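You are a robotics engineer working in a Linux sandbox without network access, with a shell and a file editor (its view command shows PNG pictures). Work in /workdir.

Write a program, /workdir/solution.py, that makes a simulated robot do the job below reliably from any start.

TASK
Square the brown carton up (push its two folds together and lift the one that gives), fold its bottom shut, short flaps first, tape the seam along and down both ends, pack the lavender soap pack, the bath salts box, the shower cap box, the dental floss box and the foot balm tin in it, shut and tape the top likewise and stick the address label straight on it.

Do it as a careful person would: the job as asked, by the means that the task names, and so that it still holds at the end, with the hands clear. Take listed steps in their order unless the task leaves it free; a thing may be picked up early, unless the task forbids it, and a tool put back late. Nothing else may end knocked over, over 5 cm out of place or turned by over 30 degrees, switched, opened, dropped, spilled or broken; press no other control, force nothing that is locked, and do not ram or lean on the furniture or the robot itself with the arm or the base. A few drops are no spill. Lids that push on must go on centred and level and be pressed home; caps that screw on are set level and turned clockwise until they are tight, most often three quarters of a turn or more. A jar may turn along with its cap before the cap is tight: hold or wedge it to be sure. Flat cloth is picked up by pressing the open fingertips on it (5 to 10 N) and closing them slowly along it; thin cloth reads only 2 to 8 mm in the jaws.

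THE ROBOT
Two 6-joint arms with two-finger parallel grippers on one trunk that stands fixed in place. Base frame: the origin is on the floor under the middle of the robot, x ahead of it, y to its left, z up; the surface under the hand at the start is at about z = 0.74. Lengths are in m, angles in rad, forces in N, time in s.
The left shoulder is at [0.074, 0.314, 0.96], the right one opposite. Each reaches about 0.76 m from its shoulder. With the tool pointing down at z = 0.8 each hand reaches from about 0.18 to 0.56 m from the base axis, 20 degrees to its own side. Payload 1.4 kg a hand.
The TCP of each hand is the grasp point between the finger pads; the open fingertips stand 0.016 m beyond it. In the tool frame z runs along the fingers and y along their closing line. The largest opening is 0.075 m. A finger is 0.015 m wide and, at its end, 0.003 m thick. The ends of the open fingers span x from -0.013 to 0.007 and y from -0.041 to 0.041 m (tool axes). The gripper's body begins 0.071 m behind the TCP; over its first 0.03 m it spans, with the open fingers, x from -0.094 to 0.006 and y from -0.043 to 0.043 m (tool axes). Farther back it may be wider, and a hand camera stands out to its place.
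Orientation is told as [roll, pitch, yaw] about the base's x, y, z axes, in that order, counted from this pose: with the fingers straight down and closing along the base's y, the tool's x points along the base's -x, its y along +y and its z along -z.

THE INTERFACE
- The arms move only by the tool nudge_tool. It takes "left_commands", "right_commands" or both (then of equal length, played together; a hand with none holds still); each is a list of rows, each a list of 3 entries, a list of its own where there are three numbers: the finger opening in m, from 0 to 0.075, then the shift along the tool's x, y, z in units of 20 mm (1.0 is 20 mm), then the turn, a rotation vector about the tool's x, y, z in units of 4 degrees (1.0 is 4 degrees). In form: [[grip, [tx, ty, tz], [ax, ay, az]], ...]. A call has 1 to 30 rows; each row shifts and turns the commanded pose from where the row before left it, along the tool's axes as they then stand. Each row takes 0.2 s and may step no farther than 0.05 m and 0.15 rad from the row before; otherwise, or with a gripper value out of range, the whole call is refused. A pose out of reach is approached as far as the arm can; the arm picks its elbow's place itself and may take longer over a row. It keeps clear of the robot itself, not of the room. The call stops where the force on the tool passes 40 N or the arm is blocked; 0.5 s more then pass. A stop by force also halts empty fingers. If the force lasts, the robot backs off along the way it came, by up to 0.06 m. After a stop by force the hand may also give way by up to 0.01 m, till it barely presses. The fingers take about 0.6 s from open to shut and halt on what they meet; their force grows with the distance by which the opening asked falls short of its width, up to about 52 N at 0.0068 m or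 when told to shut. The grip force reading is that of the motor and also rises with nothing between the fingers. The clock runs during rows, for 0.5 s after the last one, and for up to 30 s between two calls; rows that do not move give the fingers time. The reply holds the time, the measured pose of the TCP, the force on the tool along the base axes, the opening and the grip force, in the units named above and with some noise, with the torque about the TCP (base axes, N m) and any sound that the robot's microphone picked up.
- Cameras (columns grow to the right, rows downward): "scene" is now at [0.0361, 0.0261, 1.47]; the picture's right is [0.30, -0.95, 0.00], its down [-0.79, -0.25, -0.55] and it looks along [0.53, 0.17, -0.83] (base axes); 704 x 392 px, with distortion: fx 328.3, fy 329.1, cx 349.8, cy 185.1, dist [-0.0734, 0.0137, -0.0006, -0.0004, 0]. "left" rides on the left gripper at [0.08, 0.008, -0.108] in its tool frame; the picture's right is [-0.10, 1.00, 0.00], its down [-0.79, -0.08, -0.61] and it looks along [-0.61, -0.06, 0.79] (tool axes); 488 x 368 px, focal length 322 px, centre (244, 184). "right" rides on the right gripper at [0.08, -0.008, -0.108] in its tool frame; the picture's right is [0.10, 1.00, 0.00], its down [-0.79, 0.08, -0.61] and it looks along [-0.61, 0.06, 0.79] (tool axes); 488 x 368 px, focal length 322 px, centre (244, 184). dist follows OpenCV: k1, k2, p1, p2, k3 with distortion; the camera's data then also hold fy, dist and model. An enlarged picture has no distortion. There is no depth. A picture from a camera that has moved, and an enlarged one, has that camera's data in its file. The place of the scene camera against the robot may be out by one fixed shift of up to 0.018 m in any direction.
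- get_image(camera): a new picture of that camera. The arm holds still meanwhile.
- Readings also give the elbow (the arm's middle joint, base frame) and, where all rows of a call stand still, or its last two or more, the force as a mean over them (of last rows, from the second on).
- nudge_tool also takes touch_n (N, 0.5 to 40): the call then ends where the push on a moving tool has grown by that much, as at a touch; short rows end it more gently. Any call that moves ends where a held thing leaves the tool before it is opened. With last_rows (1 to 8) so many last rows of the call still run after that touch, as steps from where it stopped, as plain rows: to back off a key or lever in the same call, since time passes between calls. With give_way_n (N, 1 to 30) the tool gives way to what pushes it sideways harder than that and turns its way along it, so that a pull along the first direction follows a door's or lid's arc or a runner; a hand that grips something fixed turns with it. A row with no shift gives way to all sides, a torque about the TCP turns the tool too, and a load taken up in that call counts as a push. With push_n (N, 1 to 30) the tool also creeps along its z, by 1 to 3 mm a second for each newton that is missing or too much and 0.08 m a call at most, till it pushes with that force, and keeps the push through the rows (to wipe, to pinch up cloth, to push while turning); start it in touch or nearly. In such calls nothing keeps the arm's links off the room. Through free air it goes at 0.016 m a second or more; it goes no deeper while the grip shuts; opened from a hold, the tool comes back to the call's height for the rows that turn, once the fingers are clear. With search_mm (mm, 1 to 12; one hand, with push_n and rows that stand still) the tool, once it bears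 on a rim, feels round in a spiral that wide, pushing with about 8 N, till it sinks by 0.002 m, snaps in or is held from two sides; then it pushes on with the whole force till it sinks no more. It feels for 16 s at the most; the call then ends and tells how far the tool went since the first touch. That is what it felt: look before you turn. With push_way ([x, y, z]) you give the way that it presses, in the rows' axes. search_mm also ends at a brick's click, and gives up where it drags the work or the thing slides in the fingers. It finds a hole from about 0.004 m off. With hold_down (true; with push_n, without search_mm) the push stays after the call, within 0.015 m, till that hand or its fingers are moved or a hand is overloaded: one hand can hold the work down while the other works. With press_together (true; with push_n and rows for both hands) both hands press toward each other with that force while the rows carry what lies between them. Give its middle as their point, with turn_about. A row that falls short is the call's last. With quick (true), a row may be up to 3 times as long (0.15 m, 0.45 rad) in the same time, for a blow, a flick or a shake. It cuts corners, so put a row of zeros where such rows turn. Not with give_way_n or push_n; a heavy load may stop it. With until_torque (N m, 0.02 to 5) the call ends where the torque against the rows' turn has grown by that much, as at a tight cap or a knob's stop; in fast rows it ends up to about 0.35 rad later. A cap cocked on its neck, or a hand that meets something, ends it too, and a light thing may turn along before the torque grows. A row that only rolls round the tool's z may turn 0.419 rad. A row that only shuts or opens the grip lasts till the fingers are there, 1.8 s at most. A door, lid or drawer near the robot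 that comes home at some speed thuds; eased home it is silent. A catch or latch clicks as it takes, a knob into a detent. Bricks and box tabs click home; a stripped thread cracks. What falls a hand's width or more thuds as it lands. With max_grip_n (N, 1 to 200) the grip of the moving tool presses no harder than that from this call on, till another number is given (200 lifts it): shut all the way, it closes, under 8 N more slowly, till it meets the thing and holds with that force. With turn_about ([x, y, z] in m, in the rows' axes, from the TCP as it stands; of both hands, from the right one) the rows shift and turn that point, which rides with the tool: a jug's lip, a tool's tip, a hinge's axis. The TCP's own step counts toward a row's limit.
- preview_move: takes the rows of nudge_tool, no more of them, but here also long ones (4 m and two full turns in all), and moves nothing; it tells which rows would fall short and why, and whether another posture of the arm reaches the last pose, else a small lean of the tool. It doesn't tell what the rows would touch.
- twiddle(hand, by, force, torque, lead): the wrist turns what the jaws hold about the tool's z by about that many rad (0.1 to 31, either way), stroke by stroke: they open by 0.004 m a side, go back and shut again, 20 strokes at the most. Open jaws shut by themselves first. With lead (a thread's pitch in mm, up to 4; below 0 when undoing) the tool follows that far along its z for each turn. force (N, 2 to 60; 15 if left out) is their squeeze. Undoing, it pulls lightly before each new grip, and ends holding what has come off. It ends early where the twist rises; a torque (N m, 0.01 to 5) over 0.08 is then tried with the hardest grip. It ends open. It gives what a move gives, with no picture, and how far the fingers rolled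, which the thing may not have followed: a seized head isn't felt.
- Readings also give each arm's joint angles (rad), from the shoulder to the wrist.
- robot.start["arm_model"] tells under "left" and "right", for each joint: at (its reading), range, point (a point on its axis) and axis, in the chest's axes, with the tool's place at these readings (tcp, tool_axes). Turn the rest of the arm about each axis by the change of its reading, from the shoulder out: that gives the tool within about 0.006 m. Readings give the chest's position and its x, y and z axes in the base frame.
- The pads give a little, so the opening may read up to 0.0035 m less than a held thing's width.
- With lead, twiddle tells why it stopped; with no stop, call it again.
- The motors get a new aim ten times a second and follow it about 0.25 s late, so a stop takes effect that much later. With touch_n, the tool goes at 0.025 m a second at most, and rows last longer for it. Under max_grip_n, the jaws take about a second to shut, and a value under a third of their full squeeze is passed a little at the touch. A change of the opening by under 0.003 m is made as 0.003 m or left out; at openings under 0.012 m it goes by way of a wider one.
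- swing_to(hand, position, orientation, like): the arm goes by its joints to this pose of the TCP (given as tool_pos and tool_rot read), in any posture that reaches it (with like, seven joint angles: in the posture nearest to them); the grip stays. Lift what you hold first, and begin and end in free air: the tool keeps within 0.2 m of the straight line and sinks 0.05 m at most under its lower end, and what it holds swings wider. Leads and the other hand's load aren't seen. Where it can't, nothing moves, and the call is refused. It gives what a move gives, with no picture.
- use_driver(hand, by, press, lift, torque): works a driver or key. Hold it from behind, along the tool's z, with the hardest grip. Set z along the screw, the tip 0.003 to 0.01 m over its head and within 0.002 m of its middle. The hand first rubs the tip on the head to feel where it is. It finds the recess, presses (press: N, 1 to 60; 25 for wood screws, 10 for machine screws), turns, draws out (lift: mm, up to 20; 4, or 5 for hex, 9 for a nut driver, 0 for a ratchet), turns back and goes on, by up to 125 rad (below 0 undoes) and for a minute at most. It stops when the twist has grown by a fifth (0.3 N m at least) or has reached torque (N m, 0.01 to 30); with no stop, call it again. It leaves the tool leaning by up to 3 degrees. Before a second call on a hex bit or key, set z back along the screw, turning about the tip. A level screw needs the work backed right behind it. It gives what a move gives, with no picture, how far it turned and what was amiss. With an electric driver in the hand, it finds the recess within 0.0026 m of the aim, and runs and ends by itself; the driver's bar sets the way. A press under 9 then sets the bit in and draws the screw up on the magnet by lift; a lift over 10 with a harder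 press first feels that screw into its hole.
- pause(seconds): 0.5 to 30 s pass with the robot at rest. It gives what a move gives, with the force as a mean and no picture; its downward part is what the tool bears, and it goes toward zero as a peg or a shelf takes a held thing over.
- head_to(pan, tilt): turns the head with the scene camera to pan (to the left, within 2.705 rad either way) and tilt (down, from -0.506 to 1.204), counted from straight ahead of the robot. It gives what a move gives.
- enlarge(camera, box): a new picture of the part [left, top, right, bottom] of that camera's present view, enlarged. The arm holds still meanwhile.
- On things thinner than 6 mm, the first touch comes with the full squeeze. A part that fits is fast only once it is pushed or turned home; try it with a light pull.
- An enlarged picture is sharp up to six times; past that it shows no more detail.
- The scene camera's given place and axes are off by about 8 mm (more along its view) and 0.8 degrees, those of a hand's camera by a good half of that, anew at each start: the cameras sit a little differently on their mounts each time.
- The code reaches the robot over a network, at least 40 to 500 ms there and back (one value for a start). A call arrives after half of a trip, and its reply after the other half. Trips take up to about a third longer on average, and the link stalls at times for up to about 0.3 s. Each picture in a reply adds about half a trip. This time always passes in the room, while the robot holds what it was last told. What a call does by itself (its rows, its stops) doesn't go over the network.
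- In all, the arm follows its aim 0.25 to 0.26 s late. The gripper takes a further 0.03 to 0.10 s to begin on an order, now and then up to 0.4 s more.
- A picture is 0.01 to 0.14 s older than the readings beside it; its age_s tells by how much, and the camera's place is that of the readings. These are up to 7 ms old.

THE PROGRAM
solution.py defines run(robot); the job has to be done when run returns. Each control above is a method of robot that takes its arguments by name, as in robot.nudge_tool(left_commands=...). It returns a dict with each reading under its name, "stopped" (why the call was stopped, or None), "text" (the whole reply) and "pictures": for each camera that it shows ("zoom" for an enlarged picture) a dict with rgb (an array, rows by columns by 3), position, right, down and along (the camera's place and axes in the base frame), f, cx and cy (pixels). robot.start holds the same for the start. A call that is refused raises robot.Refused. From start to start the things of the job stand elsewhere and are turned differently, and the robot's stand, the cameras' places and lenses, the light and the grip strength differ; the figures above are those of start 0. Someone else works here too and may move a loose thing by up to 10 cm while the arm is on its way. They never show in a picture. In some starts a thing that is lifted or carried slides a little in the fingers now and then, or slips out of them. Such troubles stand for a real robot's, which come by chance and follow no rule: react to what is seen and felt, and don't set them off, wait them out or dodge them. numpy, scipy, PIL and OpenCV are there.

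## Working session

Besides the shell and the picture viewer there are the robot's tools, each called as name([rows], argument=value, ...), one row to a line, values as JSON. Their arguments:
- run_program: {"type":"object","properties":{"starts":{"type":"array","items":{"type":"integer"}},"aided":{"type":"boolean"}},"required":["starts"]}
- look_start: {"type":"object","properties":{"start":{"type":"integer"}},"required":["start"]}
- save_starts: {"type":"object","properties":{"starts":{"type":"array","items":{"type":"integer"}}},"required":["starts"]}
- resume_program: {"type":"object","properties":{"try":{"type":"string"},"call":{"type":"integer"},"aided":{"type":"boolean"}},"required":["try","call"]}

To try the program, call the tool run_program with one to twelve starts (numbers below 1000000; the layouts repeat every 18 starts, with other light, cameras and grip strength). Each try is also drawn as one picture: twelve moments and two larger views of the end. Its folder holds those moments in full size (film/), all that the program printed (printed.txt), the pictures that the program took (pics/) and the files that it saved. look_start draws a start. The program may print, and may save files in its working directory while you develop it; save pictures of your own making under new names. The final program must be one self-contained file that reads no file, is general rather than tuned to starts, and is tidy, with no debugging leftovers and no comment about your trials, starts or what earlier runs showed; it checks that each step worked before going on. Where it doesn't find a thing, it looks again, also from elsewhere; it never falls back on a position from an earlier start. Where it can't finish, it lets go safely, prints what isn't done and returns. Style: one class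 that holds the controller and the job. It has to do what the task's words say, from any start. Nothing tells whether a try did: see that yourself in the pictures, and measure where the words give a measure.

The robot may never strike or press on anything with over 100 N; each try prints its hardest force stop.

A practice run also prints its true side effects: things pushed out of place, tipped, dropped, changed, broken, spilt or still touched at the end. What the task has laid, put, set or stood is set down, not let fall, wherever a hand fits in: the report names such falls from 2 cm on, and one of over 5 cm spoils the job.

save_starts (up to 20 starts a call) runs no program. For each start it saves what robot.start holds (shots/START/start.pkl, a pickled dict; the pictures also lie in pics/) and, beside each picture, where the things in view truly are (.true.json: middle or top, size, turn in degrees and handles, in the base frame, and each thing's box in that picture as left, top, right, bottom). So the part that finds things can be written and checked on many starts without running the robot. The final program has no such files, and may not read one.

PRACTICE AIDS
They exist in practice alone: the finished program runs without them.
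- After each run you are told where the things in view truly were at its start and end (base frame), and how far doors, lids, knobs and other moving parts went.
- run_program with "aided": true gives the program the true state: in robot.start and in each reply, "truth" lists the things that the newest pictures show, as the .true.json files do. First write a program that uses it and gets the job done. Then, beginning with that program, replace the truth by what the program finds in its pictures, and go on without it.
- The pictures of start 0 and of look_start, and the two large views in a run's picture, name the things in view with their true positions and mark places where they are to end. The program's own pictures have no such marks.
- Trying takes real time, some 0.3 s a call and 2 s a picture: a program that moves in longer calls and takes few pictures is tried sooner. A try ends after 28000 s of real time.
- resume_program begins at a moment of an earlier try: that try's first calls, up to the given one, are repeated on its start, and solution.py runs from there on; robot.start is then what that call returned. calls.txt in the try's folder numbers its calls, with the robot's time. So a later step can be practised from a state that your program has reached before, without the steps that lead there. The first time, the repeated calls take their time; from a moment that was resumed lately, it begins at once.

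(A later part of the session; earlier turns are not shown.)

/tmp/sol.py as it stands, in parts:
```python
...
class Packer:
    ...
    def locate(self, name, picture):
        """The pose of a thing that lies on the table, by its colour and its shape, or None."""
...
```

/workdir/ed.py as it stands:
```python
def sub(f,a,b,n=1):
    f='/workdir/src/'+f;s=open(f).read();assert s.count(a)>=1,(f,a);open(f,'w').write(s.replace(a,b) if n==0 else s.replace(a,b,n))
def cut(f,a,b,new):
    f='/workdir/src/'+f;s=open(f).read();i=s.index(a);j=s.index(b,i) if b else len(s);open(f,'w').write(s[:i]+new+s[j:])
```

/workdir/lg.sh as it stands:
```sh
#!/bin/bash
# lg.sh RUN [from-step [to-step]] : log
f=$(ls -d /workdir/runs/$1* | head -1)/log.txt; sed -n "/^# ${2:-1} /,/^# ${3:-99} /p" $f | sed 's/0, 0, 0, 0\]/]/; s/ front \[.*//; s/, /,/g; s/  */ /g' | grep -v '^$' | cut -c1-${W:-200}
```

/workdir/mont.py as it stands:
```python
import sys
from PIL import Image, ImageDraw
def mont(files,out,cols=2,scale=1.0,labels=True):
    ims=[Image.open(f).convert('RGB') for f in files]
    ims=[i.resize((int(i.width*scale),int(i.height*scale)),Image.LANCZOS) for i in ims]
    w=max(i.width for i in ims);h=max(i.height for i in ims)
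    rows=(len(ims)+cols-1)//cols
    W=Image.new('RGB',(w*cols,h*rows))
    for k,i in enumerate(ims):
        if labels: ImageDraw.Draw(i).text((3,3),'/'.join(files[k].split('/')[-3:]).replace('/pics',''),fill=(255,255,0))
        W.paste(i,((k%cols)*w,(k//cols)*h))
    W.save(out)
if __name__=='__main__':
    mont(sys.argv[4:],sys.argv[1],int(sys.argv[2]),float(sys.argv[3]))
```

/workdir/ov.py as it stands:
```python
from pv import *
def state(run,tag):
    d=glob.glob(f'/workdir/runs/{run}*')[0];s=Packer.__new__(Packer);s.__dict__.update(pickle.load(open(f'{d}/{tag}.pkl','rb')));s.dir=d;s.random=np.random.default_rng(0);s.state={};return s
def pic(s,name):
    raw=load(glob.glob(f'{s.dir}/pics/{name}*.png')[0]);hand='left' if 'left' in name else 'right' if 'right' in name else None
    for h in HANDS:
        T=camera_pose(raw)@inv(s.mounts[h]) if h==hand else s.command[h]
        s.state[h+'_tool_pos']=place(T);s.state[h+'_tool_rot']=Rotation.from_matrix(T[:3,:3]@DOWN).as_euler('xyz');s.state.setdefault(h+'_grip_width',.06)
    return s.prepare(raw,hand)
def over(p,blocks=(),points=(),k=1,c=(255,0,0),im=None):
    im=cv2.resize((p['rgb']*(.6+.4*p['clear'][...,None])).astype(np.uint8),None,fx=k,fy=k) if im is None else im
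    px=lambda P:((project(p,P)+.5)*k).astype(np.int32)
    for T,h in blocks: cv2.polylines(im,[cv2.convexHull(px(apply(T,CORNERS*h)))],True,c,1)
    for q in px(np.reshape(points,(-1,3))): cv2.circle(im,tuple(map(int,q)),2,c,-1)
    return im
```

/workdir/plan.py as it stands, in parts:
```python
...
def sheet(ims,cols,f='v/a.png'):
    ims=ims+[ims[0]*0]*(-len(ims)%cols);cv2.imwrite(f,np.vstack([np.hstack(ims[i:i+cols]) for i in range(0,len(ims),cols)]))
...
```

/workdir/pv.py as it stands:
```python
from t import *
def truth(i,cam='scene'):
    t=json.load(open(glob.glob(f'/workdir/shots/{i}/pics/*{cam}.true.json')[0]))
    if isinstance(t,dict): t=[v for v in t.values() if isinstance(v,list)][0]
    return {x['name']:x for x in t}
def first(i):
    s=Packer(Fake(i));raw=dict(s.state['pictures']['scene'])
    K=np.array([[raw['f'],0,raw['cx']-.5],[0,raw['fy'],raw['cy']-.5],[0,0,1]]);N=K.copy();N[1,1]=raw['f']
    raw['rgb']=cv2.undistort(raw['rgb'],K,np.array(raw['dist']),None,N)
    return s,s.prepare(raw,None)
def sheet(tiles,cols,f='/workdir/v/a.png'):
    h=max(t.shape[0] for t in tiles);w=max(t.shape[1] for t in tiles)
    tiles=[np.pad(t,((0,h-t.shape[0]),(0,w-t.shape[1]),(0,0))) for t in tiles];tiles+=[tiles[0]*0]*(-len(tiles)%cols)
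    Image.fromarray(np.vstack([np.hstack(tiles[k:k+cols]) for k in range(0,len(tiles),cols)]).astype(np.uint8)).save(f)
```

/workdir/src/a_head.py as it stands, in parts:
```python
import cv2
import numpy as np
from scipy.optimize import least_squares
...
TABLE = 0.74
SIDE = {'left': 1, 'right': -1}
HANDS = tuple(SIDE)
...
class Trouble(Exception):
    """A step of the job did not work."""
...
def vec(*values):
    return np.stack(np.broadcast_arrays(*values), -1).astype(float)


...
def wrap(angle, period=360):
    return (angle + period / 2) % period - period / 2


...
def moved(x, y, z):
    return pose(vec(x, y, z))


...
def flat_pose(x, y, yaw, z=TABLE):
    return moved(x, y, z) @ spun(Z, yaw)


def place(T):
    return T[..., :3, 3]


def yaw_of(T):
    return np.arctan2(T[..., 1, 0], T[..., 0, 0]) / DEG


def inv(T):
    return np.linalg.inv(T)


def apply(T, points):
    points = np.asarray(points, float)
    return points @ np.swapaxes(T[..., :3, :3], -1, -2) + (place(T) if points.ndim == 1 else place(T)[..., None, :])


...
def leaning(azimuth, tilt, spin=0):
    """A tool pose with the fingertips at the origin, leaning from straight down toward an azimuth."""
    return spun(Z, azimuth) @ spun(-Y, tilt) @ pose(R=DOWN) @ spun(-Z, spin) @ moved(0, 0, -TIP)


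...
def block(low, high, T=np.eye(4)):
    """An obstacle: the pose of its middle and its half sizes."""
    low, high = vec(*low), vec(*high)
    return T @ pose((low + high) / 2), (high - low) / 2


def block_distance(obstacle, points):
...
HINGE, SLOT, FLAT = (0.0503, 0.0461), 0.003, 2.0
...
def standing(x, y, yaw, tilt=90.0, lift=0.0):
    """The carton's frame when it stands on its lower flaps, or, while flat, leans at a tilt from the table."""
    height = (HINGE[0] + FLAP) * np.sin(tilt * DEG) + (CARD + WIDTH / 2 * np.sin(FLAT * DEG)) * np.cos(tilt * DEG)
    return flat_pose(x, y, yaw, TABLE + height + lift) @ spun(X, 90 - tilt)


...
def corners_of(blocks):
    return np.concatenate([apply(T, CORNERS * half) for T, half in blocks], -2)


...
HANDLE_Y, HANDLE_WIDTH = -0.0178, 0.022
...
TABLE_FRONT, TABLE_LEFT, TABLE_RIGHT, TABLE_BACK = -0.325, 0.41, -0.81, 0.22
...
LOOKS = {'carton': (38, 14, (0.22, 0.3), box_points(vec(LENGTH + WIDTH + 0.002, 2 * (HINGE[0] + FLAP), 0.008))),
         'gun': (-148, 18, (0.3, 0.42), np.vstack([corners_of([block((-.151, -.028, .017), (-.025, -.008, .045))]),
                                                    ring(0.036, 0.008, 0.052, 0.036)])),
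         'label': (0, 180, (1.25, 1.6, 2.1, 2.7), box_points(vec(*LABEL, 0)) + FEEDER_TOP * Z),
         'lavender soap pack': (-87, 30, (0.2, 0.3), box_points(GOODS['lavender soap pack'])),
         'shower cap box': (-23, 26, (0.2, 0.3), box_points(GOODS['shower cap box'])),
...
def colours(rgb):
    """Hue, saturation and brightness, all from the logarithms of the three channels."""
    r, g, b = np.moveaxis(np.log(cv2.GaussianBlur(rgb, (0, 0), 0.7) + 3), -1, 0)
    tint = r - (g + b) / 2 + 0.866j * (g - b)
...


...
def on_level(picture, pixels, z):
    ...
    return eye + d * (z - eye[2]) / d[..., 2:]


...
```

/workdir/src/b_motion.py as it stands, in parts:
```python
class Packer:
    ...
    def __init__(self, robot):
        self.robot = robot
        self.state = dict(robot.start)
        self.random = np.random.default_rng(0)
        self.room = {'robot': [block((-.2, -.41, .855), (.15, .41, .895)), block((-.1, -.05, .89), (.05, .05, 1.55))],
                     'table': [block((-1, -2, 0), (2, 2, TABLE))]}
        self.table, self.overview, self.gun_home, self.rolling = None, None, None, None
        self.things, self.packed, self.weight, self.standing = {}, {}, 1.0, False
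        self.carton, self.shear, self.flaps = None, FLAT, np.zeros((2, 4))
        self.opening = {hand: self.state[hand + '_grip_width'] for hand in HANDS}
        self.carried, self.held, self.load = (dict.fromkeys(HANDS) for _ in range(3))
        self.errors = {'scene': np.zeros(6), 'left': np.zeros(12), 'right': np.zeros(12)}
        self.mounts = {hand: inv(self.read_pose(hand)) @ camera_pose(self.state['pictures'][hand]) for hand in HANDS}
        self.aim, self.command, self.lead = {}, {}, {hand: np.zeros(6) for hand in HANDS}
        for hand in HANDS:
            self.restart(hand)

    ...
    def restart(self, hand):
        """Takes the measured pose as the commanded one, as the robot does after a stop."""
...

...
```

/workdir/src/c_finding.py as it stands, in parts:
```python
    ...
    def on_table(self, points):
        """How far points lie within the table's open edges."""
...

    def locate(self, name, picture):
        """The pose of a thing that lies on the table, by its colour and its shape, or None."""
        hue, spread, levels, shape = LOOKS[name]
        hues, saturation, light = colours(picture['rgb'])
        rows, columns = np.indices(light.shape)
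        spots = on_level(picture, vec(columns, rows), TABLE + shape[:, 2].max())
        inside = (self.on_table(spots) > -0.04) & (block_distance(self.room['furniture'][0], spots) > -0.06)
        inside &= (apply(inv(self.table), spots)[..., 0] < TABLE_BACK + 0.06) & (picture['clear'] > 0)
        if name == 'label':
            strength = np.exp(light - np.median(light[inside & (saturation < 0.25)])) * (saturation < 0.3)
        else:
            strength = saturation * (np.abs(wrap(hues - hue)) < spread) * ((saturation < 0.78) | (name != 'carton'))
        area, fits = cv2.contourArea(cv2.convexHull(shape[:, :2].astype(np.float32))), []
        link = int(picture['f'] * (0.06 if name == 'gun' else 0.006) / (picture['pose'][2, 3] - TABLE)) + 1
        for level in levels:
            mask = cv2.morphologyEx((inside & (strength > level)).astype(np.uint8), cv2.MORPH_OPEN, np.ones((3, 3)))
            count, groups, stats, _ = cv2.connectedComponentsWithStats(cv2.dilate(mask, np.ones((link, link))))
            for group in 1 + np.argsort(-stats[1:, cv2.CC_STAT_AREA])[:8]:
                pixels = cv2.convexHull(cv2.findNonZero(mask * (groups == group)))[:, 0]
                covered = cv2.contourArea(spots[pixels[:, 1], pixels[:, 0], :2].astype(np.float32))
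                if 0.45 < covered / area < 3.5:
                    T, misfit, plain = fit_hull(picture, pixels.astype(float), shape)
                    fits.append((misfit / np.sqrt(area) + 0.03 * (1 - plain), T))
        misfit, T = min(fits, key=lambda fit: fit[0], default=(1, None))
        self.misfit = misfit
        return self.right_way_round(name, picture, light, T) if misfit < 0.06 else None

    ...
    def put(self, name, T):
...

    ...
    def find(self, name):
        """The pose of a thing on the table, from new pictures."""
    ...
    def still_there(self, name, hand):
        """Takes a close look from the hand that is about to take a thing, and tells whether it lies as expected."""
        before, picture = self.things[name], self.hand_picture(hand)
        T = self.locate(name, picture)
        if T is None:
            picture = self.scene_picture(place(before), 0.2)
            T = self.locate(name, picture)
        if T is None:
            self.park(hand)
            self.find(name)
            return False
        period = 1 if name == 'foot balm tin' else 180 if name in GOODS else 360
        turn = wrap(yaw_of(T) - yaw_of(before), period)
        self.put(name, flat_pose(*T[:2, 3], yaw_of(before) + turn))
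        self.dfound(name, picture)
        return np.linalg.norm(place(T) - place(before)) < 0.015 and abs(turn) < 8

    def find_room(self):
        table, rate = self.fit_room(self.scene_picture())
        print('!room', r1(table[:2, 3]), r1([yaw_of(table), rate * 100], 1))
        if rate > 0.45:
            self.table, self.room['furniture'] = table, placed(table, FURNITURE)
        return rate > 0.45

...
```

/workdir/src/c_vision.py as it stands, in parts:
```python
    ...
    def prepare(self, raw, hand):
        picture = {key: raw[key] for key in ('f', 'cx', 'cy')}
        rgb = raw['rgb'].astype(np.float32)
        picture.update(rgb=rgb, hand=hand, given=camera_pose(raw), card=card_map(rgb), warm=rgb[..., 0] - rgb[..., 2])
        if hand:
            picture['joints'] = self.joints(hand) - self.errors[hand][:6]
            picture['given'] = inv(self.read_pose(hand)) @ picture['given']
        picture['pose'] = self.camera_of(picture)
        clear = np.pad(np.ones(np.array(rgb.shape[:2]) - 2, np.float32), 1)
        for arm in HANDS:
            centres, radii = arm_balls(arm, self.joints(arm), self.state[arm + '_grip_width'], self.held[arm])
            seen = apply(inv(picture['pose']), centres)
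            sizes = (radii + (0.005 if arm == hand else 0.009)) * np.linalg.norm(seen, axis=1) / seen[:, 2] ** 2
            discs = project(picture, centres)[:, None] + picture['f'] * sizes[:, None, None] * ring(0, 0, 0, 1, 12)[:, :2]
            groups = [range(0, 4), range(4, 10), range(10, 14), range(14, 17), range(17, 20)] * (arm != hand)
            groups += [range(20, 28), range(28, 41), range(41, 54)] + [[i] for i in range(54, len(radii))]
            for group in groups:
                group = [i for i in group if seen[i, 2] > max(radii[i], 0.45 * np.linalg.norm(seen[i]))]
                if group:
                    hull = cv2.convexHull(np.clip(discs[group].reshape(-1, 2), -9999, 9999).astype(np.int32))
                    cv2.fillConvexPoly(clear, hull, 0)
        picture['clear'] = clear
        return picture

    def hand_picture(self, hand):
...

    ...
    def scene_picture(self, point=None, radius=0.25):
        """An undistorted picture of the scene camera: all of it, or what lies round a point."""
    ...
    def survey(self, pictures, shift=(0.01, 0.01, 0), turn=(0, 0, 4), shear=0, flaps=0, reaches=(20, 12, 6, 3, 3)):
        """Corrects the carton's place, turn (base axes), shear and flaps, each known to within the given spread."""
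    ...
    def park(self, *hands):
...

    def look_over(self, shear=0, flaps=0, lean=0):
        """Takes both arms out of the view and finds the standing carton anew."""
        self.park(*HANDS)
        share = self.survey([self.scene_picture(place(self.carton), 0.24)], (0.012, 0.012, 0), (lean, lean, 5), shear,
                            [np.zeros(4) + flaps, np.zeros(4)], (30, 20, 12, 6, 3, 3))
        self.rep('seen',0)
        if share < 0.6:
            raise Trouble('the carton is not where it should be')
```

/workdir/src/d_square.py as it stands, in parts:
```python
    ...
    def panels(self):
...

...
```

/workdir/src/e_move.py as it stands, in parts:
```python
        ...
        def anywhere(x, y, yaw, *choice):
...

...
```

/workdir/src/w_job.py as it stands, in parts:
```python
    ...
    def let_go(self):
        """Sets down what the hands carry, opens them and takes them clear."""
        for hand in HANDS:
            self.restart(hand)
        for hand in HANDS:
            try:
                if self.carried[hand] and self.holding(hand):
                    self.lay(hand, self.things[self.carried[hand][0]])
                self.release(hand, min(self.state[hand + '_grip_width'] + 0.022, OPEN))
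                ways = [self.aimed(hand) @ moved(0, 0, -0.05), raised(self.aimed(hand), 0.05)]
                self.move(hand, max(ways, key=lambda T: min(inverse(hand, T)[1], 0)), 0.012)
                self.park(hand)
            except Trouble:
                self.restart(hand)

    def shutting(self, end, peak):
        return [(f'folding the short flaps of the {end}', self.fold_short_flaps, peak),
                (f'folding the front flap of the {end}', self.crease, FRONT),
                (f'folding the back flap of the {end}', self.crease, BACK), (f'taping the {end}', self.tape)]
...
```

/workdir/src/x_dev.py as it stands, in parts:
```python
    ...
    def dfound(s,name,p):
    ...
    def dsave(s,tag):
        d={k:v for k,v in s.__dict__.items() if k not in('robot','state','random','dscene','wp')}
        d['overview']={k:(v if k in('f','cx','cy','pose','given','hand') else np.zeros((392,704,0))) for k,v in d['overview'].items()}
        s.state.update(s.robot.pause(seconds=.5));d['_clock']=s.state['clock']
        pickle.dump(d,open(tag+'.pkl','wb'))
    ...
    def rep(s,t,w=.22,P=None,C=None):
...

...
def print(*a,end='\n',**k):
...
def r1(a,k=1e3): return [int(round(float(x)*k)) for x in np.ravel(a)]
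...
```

resume_program(try="087_start0", call=166, aided=true)

```text
start 0: the program ran to its end; ended at 421 s after 13 calls; force stops 0; side effects: none; picture: runs/088_start0/film.png
truly, at the start (base frame, m): lavender soap pack middle [0.359, 0.228, 0.754], turned 113.0 degrees; brown carton inside top [0.49, 0.038, 0.818], turned -108.0 degrees; bath salts box middle [0.518, 0.205, 0.759], turned 156.0 degrees; shower cap box middle [0.473, 0.339, 0.751], turned -20.0 degrees; dental floss box middle [0.552, 0.435, 0.75], turned 173.0 degrees; foot balm tin middle [0.433, 0.469, 0.752], turned 113.0 degrees; brown carton back bottom flap middle [0.401, -0.091, 0.751], turned to 0.0 degrees (shut 90.0, open 0.0); brown carton front bottom flap middle [0.447, 0.051, 0.742], turned to 0.0 degrees (shut 90.0, open 0.0); brown carton back wall middle [0.486, -0.119, 0.751], turned to 178.0 degrees (shut 90.0, open 0.0); brown carton left bottom flap middle [0.462, 0.084, 0.748], turned to 0.0 degrees (shut 90.0, open 0.0); brown carton left wall middle [0.543, 0.057, 0.748], turned to 2.0 degrees (shut 90.0, open 0.0); brown carton back top flap middle [0.57, -0.146, 0.751], turned to 0.0 degrees (shut 90.0, open 0.0); wall lamp plug middle [0.598, 0.612, 1.122], turned -90.0 degrees; brown carton front top flap middle [0.616, -0.004, 0.742], turned to 0.0 degrees (shut 90.0, open 0.0); blue tape gun middle [0.476, -0.358, 0.769], turned 10.0 degrees; brown carton left top flap middle [0.624, 0.031, 0.748], turned to 0.0 degrees (shut 90.0, open 0.0)
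truly, at the end (base frame, m): brown carton middle [0.461, -0.142, 0.866], turned -34.0 degrees; lavender soap pack middle [0.359, 0.228, 0.754], turned 113.0 degrees; brown carton inside top [0.504, -0.079, 0.911], turned -34.0 degrees; bath salts box middle [0.518, 0.205, 0.759], turned 156.0 degrees; shower cap box middle [0.473, 0.339, 0.751], turned -20.0 degrees; dental floss box middle [0.552, 0.435, 0.75], turned 173.0 degrees; foot balm tin middle [0.433, 0.469, 0.752], turned 113.0 degrees; address label middle [0.709, -0.209, 0.815], turned -85.0 degrees; blue tape gun middle [0.461, -0.425, 0.769], turned 37.0 degrees; brown carton front top flap middle [0.461, -0.142, 0.778], turned to 0.9 degrees (shut 90.0, open 0.0); brown carton front bottom flap middle [0.474, -0.123, 0.947], turned to 38.6 degrees (shut 90.0, open 0.0); brown carton right top flap middle [0.599, -0.144, 0.782], turned to 0.4 degrees (shut 90.0, open 0.0); brown carton right bottom flap middle [0.569, -0.121, 0.912], turned to 91.2 degrees (shut 90.0, open 0.0); label feeder middle [0.734, -0.207, 0.777], turned -85.0 degrees; wall lamp plug middle [0.598, 0.612, 1.122], turned -90.0 degrees; brown carton left bottom flap middle [0.445, -0.04, 0.908], turned to 98.1 degrees (shut 90.0, open 0.0)
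truly, parts that move: brown carton back bottom flap turns from 90 (shut) to 0 (open) degrees: 0 at the start, -73.6 to 73.7 on the way, 37.6 at the end; brown carton front bottom flap turns from 90 (shut) to 0 (open) degrees: 0 at the start, -9.2 to 75.7 on the way, 38.6 at the end; brown carton back wall turns from 90 (shut) to 0 (open) degrees: 178 at the start, 45 to 178 on the way, 92.6 at the end; brown carton left bottom flap turns from 90 (shut) to 0 (open) degrees: 0 at the start, -3 to 162.3 on the way, 98.1 at the end; brown carton left wall turns from 90 (shut) to 0 (open) degrees: 2 at the start, 2 to 135 on the way, 87.4 at the end; brown carton back top flap turns from 90 (shut) to 0 (open) degrees: 0 at the start, 0 to 0.9 on the way, 0.9 at the end; brown carton front top flap turns from 90 (shut) to 0 (open) degrees: 0 at the start, -0.1 to 0.9 on the way, 0.9 at the end; brown carton left top flap turns from 90 (shut) to 0 (open) degrees: 0 at the start, -1.1 to 0 on the way, -1.1 at the end
? step 6 the gun has been moved tape:1844 take:1720
```

```bash
cd /workdir && W=300 ./lg.sh 088 6; python3 mont.py v/a.png 4 .7 $(ls runs/088_start0/pics/*.png | sort -V | tail -3)
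```

```text
# 6 taping the bottom t=385 cpu=0
!here [ 85. 84.85 -0.004 85.18 18.078 33.679 -0.072 0. 0.052 0. -83.074 0. -18.149] [-298]
!there [ 0.497 -0.084 -32.594 89.096 87.61 0.036 85.721 20.756 34.717 -0.072 40.295 -0.079 0.053 -61.828 52.53 88.047] [8]
!drag [72,-797,67,75] right 2 [78,479,-60,496,-84] [1,57,-68]
flap l[75,494,134]F[0,0,0]w23.6 r[-77,47,86]F[0,0,0]w2.5 BBF=38.7 C[500,-98,866]y33t90 FBF=38.6 LBF=98.2 
!survey [498,-84,866] [-35,87] [37,93,36,93,] [95]
seen l[-492,274,134]F[0,0,0]w23.6 r[-13,-417,134]F[0,0,0]w23.6 C[461,-142,866]y-34t90 FBF=38.6 LBF=98.1 
!here [ 92.48 86.589 0.036 85.391 29.43 31.765 -0.066 28.346 -0.083 0.053 -62.618 42.619 107.883] [10]
found gun r [438,-442,37] [-23,-17,0] 59
? step 6 the gun has been moved tape:1844 take:1720
```

View /workdir/v/a.png

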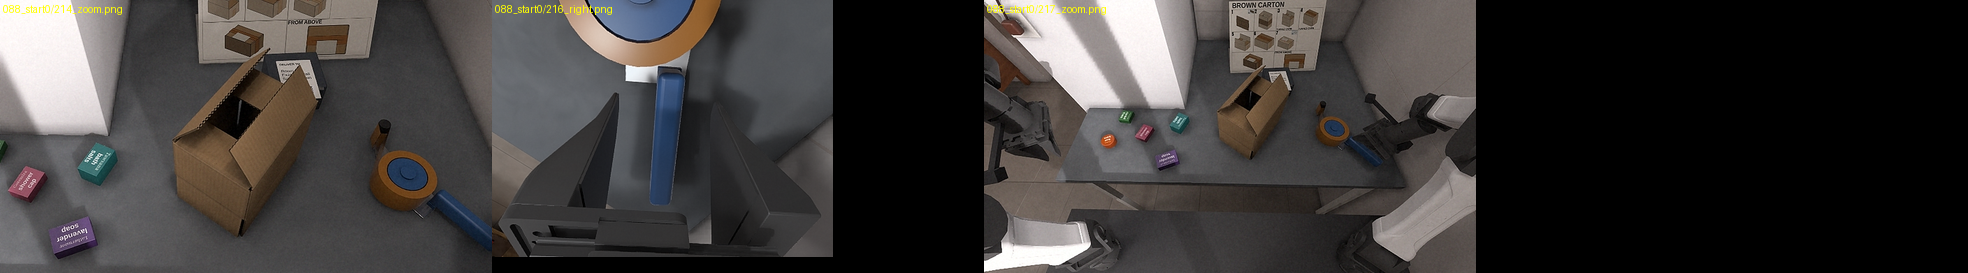

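```bash
cd /workdir && sed -i "s/if k not in('robot','state','random','dscene','wp')/if k not in('robot','state')/" src/x_dev.py && cat > /tmp/a.py <<'E'
import sys;sys.path.insert(0,'/workdir')
from ov import *
s=state('087','s6');s.dir=glob.glob('/workdir/runs/088*')[0];G=flat_pose(.461-.010,-.425-.003,37);ims=[]
p=pic(s,'216_right');F=s.locate('gun',p);print(r1(F[:2,3]),s.misfit)
ims.append(over(p,points=apply(F,LOOKS['gun'][3]),c=(255,255,0),im=over(p,points=apply(G,LOOKS['gun'][3]),k=2),k=2)[:,200:760])
h,sa,li=colours(p['rgb']);ims.append(cv2.resize(np.dstack([(np.abs(wrap(h+148))<18)*(sa>l)*255 for l in(.3,.42,.6)]).astype(np.uint8),None,fx=2,fy=2)[:,200:760])
print(r1(apply(inv(G),place(p['pose']))))
sheet(ims,2)
E
python3 /tmp/a.py
```

```text
[446, -433] 0.058781496252511445
[7, -5, 220]
```

View /workdir/v/a.png

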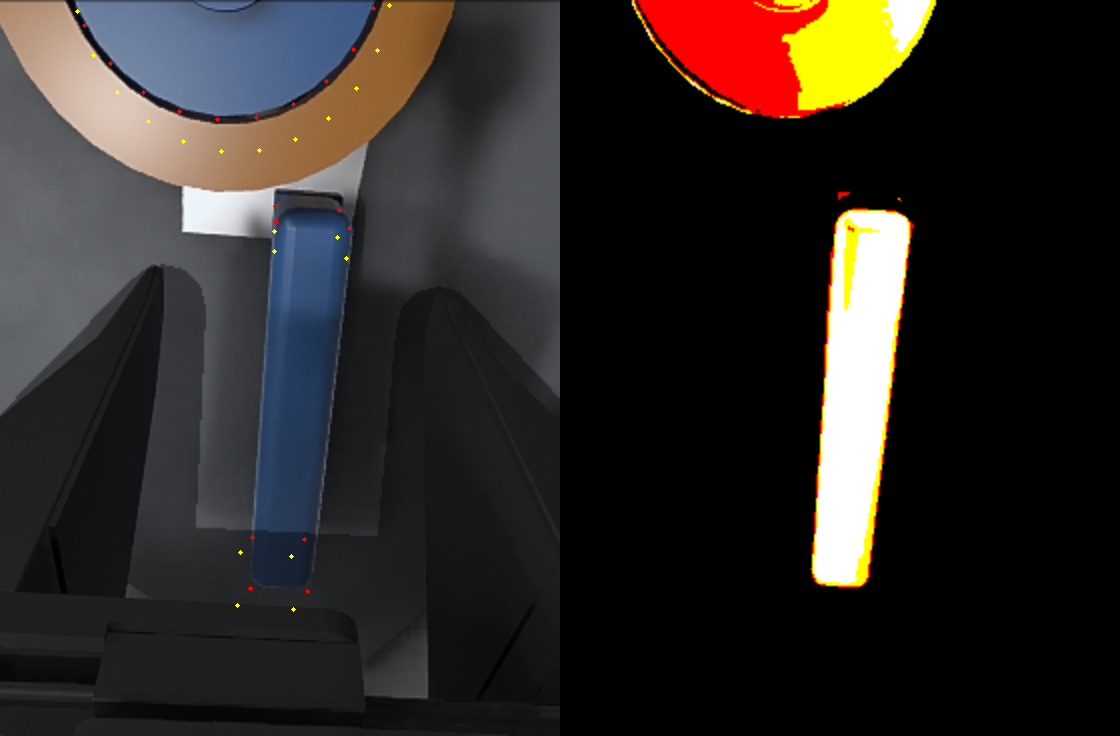

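```bash
cd /workdir && python3 - <<'E'
import sys;sys.path.insert(0,'/workdir')
from ed import *
sub('c_vision.py','''            sizes = (radii + (0.005 if arm == hand else 0.009)) * np.linalg.norm(seen, axis=1) / seen[:, 2] ** 2
''','''            margin = np.where(seen[:, 2] < 0.2, 0.008 - 0.9 * radii, 0.005) if arm == hand else 0.009
            sizes = (radii + margin) * np.linalg.norm(seen, axis=1) / seen[:, 2] ** 2
''')
sub('a_head.py',"""         'label': (0,""","""         'handle': (-148, 18, (0.3, 0.42), corners_of([block((-0.063, -0.01, 0.017), (0.063, 0.01, 0.045))])),
         'label': (0,""")
sub('c_finding.py','0.45 < covered','0.3 < covered')
cut('c_finding.py','''        before, picture = self.things[name]''','    def find_room','''        part, offset = ('handle', moved(-0.088, HANDLE_Y, 0)) if name == 'gun' else (name, np.eye(4))
        before, picture = self.things[name] @ offset, self.hand_picture(hand)
        T = self.locate(part, picture)
        if T is not None:
            turn = wrap(yaw_of(T) - yaw_of(before), 1 if name == 'foot balm tin' else 180)
            if np.linalg.norm(place(T) - place(before)) < 0.015 and abs(turn) < 8:
                self.put(name, flat_pose(*T[:2, 3], yaw_of(before) + turn) @ inv(offset))
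                self.dfound(name, picture)
                return True
        print('?still', name, T is not None and r1(place(T) - place(before)), self.misfit)
        self.park(hand)
        self.find(name)
        return False

''')
E
cat > /tmp/a.py <<'E'
import sys;sys.path.insert(0,'/workdir')
from ov import *
ims=[]
for run,tag,d,n,G,w in[('087','s6','088','216_right',flat_pose(.461,-.425,37),.06),('087','s6','087','214_right',flat_pose(.461,-.425,37),.06),('085','s1','085','052_right',flat_pose(.476,-.358,10),.06),('085','s1','086','090_left',flat_pose(.476,-.358,10),.045)]:
    s=state(run,tag);s.dir=glob.glob(f'/workdir/runs/{d}*')[0];s.state={'left_grip_width':w,'right_grip_width':w}
    p=pic(s,n);F=s.locate('handle',p);G=G@moved(-.088,HANDLE_Y,0);print(F is not None and (r1(place(F)-place(G)),round(wrap(yaw_of(F)-yaw_of(G),180))),s.misfit)
    p['rgb']=255*(p['rgb']/255)**.6;ims.append(over(p,points=apply(F,LOOKS['handle'][3]) if F is not None else ()))
sheet(ims,4)
E
python3 /tmp/a.py
```

```text
([-8, -3, 0], -1) 0.025716744191920445
([-8, -4, 0], -1) 0.025536030901896465
([-13, -2, 0], 0) 0.038428180518264556
False 1
```

View /workdir/v/a.png

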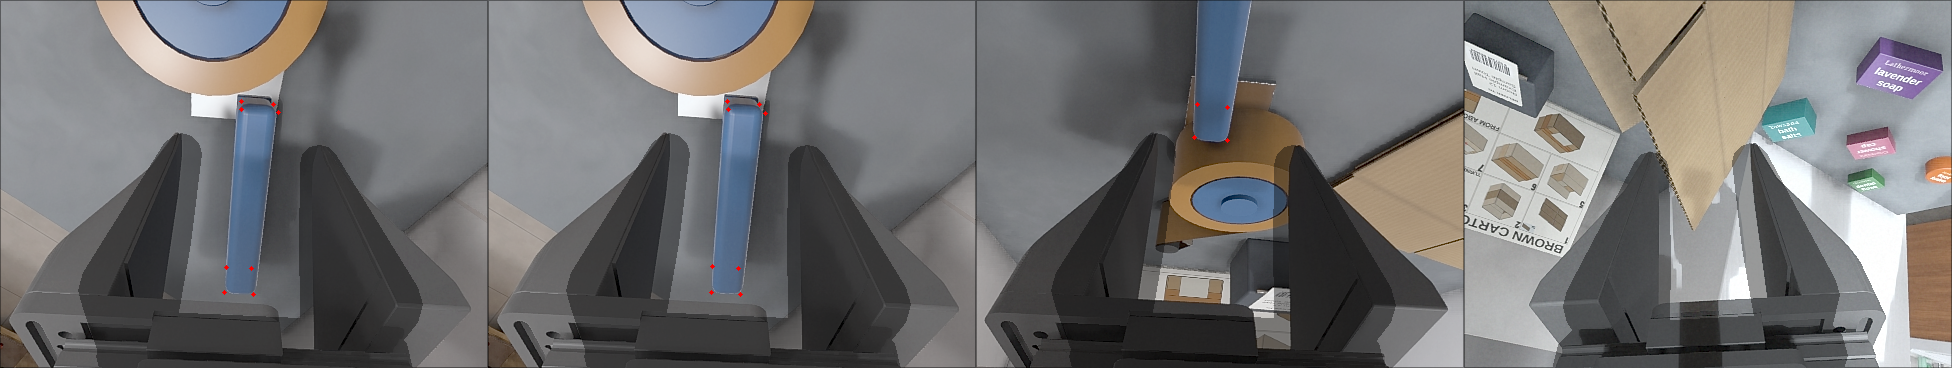

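```bash
cd /workdir && python3 - <<'E'
import sys;sys.path.insert(0,'/workdir')
from ed import *
cut('c_finding.py','    def locate(self','''        if name == 'label':
            strength''','''    def locate(self, name, picture, shape=None):
        """The pose of a thing on the table, by its colour and its shape (points of its hull), or None."""
        hue, spread, levels, shape = LOOKS[name][:3] + (LOOKS[name][3] if shape is None else shape,)
        hues, saturation, light = colours(picture['rgb'])
        rows, columns = np.indices(light.shape)
        ground, spots = (on_level(picture, vec(columns, rows), TABLE + z) for z in (0, shape[:, 2].max()))
        inside = (np.maximum(self.on_table(ground), self.on_table(spots)) > -0.04) & (picture['clear'] > 0)
        inside &= block_distance(self.room['furniture'][0], spots) > -0.06
        inside &= apply(inv(self.table), spots)[..., 0] < TABLE_BACK + 0.06
''')
cut('c_vision.py','    def look_over',None,'''    def look_over(self, shear=0, flaps=0):
        """Takes both arms out of the view and finds the standing carton anew: near where it was, else anywhere."""
        self.park(*HANDS)
        before, foot = (self.carton, self.shear, self.flaps), flat_pose(*self.carton[:2, 3], 0)
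        shape = apply(inv(foot), corners_of(self.panels()))
        for attempt in range(3):
            picture = self.scene_picture(place(self.carton), 0.24 + 0.06 * attempt)
            T = self.locate('carton', picture, shape) if attempt else foot
            if T is not None:
                self.carton = flat_pose(*T[:2, 3], wrap(yaw_of(T), 180)) @ inv(foot) @ self.carton
                share = self.survey([picture], (0.012, 0.012, 0), (0, 0, 5), shear,
                                    [np.zeros(4) + flaps, np.zeros(4)], (30, 20, 12, 6, 3, 3))
                self.rep('seen',0)
                if share > 0.7:
                    return
            print('?look again', self.misfit)
            self.carton, self.shear, self.flaps = before
        raise Trouble('the carton does not stand as it should')
''')
sub('w_job.py','''            except Trouble:
                self.restart(hand)
''','''            except Trouble:
                self.restart(hand)
        if self.shear != FLAT:
            with suppress(Trouble):
                self.look_over(4, 10)
''')
sub('a_head.py','import cv2\n','from contextlib import suppress\n\nimport cv2\n')
sub('b_motion.py',', self.weight, self.standing = {}, {}, 1.0, False',', self.weight = {}, {}, 1.0')
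E
cat > /tmp/a.py <<'E'
import sys;sys.path.insert(0,'/workdir')
from ov import *
s=state('087','s6');s.carton=standing(.481,-.154,-46);s.flaps[0,::2]=90;s.park=s.rep=lambda *a:0
s.command={h:moved(0.25,0.42*SIDE[h],1.0)@leaning(25*SIDE[h],5) for h in HANDS}
P=iter(['315_zoom','316_zoom','315_zoom']);s.scene_picture=lambda *a:pic(s,next(P));s.look_over()
E
python3 /tmp/a.py; tail -16 runs/087_start0/calls.txt | cut -c1-200
```

```text
!survey [465, -155, 866] [-40, 88] [90, 93, 90, 93, 0, 0, 0, 0] [11] front [414, -212, 866]
?look again 0.009584957350323539
!survey [512, -94, 866] [-29, 88] [90, 93, 90, 93, 0, 0, 0, 0] [93] front [473, -160, 866]
258 530.4 s nudge_tool
259 531.7 s nudge_tool
260 532.9 s nudge_tool
261 535.4 s nudge_tool
262 536.6 s nudge_tool
263 538.3 s nudge_tool
264 543.6 s nudge_tool
265 550.5 s nudge_tool
266 552.1 s nudge_tool
267 553.8 s nudge_tool
268 554.6 s nudge_tool
269 555.9 s nudge_tool
270 557.3 s nudge_tool
271 562.0 s nudge_tool
272 562.1 s enlarge
273 562.5 s enlarge
```

```bash
cd /workdir && cat > solution.py <<'E'
def run(robot):
    robot.get_image(camera='scene');robot.get_image(camera='right')
E
```

```text
(no output)
```

resume_program(try="087_start0", call=264, aided=true)

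```text
start 0: the program ran to its end; ended at 544 s after 2 calls; force stops 0; side effects: pc gun is still touched; picture: runs/089_start0/film.png
truly, at the start (base frame, m): lavender soap pack middle [0.359, 0.228, 0.754], turned 113.0 degrees; brown carton inside top [0.49, 0.038, 0.818], turned -108.0 degrees; bath salts box middle [0.518, 0.205, 0.759], turned 156.0 degrees; shower cap box middle [0.473, 0.339, 0.751], turned -20.0 degrees; dental floss box middle [0.552, 0.435, 0.75], turned 173.0 degrees; foot balm tin middle [0.433, 0.469, 0.752], turned 113.0 degrees; brown carton back bottom flap middle [0.401, -0.091, 0.751], turned to 0.0 degrees (shut 90.0, open 0.0); brown carton front bottom flap middle [0.447, 0.051, 0.742], turned to 0.0 degrees (shut 90.0, open 0.0); brown carton back wall middle [0.486, -0.119, 0.751], turned to 178.0 degrees (shut 90.0, open 0.0); brown carton left bottom flap middle [0.462, 0.084, 0.748], turned to 0.0 degrees (shut 90.0, open 0.0); brown carton left wall middle [0.543, 0.057, 0.748], turned to 2.0 degrees (shut 90.0, open 0.0); brown carton back top flap middle [0.57, -0.146, 0.751], turned to 0.0 degrees (shut 90.0, open 0.0); wall lamp plug middle [0.598, 0.612, 1.122], turned -90.0 degrees; brown carton front top flap middle [0.616, -0.004, 0.742], turned to 0.0 degrees (shut 90.0, open 0.0); blue tape gun middle [0.476, -0.358, 0.769], turned 10.0 degrees; brown carton left top flap middle [0.624, 0.031, 0.748], turned to 0.0 degrees (shut 90.0, open 0.0)
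truly, at the end (base frame, m): brown carton middle [0.475, -0.054, 0.866], turned -43.0 degrees; lavender soap pack middle [0.359, 0.228, 0.754], turned 113.0 degrees; bath salts box middle [0.518, 0.205, 0.759], turned 156.0 degrees; shower cap box middle [0.473, 0.339, 0.751], turned -20.0 degrees; dental floss box middle [0.552, 0.435, 0.75], turned 173.0 degrees; foot balm tin middle [0.433, 0.469, 0.752], turned 113.0 degrees; address label middle [0.709, -0.209, 0.815], turned -85.0 degrees; blue tape gun middle [0.349, -0.009, 1.091], turned -41.0 degrees; brown carton front bottom flap middle [0.501, -0.026, 0.917], turned to 90.4 degrees (shut 90.0, open 0.0); brown carton back bottom flap middle [0.559, 0.026, 0.917], turned to 90.3 degrees (shut 90.0, open 0.0); brown carton left top flap middle [0.448, 0.076, 0.782], turned to -1.0 degrees (shut 90.0, open 0.0); wall lamp plug middle [0.598, 0.612, 1.122], turned -90.0 degrees
truly, parts that move: brown carton back bottom flap turns from 90 (shut) to 0 (open) degrees: 0 at the start, 0 to 90.4 on the way, 90.3 at the end; brown carton front bottom flap turns from 90 (shut) to 0 (open) degrees: 0 at the start, 0 to 90.5 on the way, 90.4 at the end; brown carton back wall turns from 90 (shut) to 0 (open) degrees: 178 at the start, 92.1 to 178 on the way, 92.6 at the end; brown carton left bottom flap turns from 90 (shut) to 0 (open) degrees: 0 at the start, 0 to 98.2 on the way, 97.6 at the end; brown carton left wall turns from 90 (shut) to 0 (open) degrees: 2 at the start, 2 to 87.9 on the way, 87.4 at the end; brown carton back top flap turns from 90 (shut) to 0 (open) degrees: 0 at the start, -1 to 2.6 on the way, 1.3 at the end; brown carton front top flap turns from 90 (shut) to 0 (open) degrees: 0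 at the start, 0 to 0.9 on the way, 0 at the end; brown carton left top flap turns from 90 (shut) to 0 (open) degrees: 0 at the start, -1.1 to 0 on the way, -1 at the end
```

```bash
cd /workdir && cat > solution.py <<'E'
def run(robot):
    robot.enlarge(camera='scene',box=[230,60,530,260]);robot.get_image(camera='left');print({k:v for k,v in robot.start.items() if k.startswith('left_t') or k.startswith('left_f')})
E
```

```text
(no output)
```

resume_program(try="087_start0", call=263, aided=false)

```text
start 0: the program ran to its end; ended at 539 s after 2 calls; force stops 0; side effects: pc carton back bottom is still touched; pc gun is still touched; picture: runs/090_start0/film.png
truly, at the start (base frame, m): lavender soap pack middle [0.359, 0.228, 0.754], turned 113.0 degrees; brown carton inside top [0.49, 0.038, 0.818], turned -108.0 degrees; bath salts box middle [0.518, 0.205, 0.759], turned 156.0 degrees; shower cap box middle [0.473, 0.339, 0.751], turned -20.0 degrees; dental floss box middle [0.552, 0.435, 0.75], turned 173.0 degrees; foot balm tin middle [0.433, 0.469, 0.752], turned 113.0 degrees; brown carton back bottom flap middle [0.401, -0.091, 0.751], turned to 0.0 degrees (shut 90.0, open 0.0); brown carton front bottom flap middle [0.447, 0.051, 0.742], turned to 0.0 degrees (shut 90.0, open 0.0); brown carton back wall middle [0.486, -0.119, 0.751], turned to 178.0 degrees (shut 90.0, open 0.0); brown carton left bottom flap middle [0.462, 0.084, 0.748], turned to 0.0 degrees (shut 90.0, open 0.0); brown carton left wall middle [0.543, 0.057, 0.748], turned to 2.0 degrees (shut 90.0, open 0.0); brown carton back top flap middle [0.57, -0.146, 0.751], turned to 0.0 degrees (shut 90.0, open 0.0); wall lamp plug middle [0.598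, 0.612, 1.122], turned -90.0 degrees; brown carton front top flap middle [0.616, -0.004, 0.742], turned to 0.0 degrees (shut 90.0, open 0.0); blue tape gun middle [0.476, -0.358, 0.769], turned 10.0 degrees; brown carton left top flap middle [0.624, 0.031, 0.748], turned to 0.0 degrees (shut 90.0, open 0.0)
truly, at the end (base frame, m): brown carton middle [0.43, -0.194, 0.886], turned -44.0 degrees; lavender soap pack middle [0.359, 0.228, 0.754], turned 113.0 degrees; brown carton inside top [0.488, -0.141, 0.927], turned -44.0 degrees; bath salts box middle [0.518, 0.205, 0.759], turned 156.0 degrees; address label middle [0.709, -0.209, 0.815], turned -85.0 degrees; blue tape gun middle [0.346, -0.007, 1.089], turned -45.0 degrees; brown carton left bottom flap middle [0.437, -0.093, 0.932], turned to 98.1 degrees (shut 90.0, open 0.0); brown carton back bottom flap middle [0.52, -0.118, 0.93], turned to 90.3 degrees (shut 90.0, open 0.0); brown carton left wall middle [0.406, -0.063, 0.896], turned to 87.6 degrees (shut 90.0, open 0.0); brown carton back wall middle [0.541, -0.088, 0.878], turned to 92.4 degrees (shut 90.0, open 0.0); brown carton front bottom flap middle [0.462, -0.169, 0.934], turned to 90.4 degrees (shut 90.0, open 0.0); brown carton right bottom flap middle [0.544, -0.194, 0.919], turned to 91.3 degrees (shut 90.0, open 0.0); brown carton back top flap middle [0.53, -0.084, 0.79], turned to 0.5 degrees (shut 90.0, open 0.0); brown carton right wall middle [0.565, -0.219, 0.869], turned to 87.6 degrees (shut 90.0, open 0.0); brown carton front top flap middle [0.42, -0.189, 0.798], turned to 1.3 degrees (shut 90.0, open 0.0); brown carton right top flap middle [0.554, -0.215, 0.785], turned to 0.3 degrees (shut 90.0, open 0.0)
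truly, parts that move: brown carton back bottom flap turns from 90 (shut) to 0 (open) degrees: 0 at the start, 0 to 90.4 on the way, 90.3 at the end; brown carton front bottom flap turns from 90 (shut) to 0 (open) degrees: 0 at the start, 0 to 90.5 on the way, 90.4 at the end; brown carton back wall turns from 90 (shut) to 0 (open) degrees: 178 at the start, 92.3 to 178 on the way, 92.4 at the end; brown carton left bottom flap turns from 90 (shut) to 0 (open) degrees: 0 at the start, 0 to 98.2 on the way, 98.1 at the end; brown carton left wall turns from 90 (shut) to 0 (open) degrees: 2 at the start, 2 to 87.7 on the way, 87.6 at the end; brown carton back top flap turns from 90 (shut) to 0 (open) degrees: 0 at the start, 0 to 0.8 on the way, 0.5 at the end; brown carton front top flap turns from 90 (shut) to 0 (open) degrees: 0 at the start, 0 to 1.3 on the way, 1.3 at the end; brown carton left top flap turns from 90 (shut) to 0 (open) degrees: 0 at the start, -1.1 to 0 on the way, -1 at the end
{'left_tool_pos': [0.479, -0.0471, 0.9774], 'left_tool_rot': [-0.948, -0.152, -0.133], 'left_force': [-6.4, 2.4, -2.3], 'left_finger_force': 0.3}
```

```bash
cd /workdir && python3 mont.py v/a.png 3 .9 $(ls runs/090_start0/pics/*.png | sort -V | tail -2) $(ls runs/089_start0/pics/*scene.png | sort -V | tail -1)
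```

```text
(no output)
```

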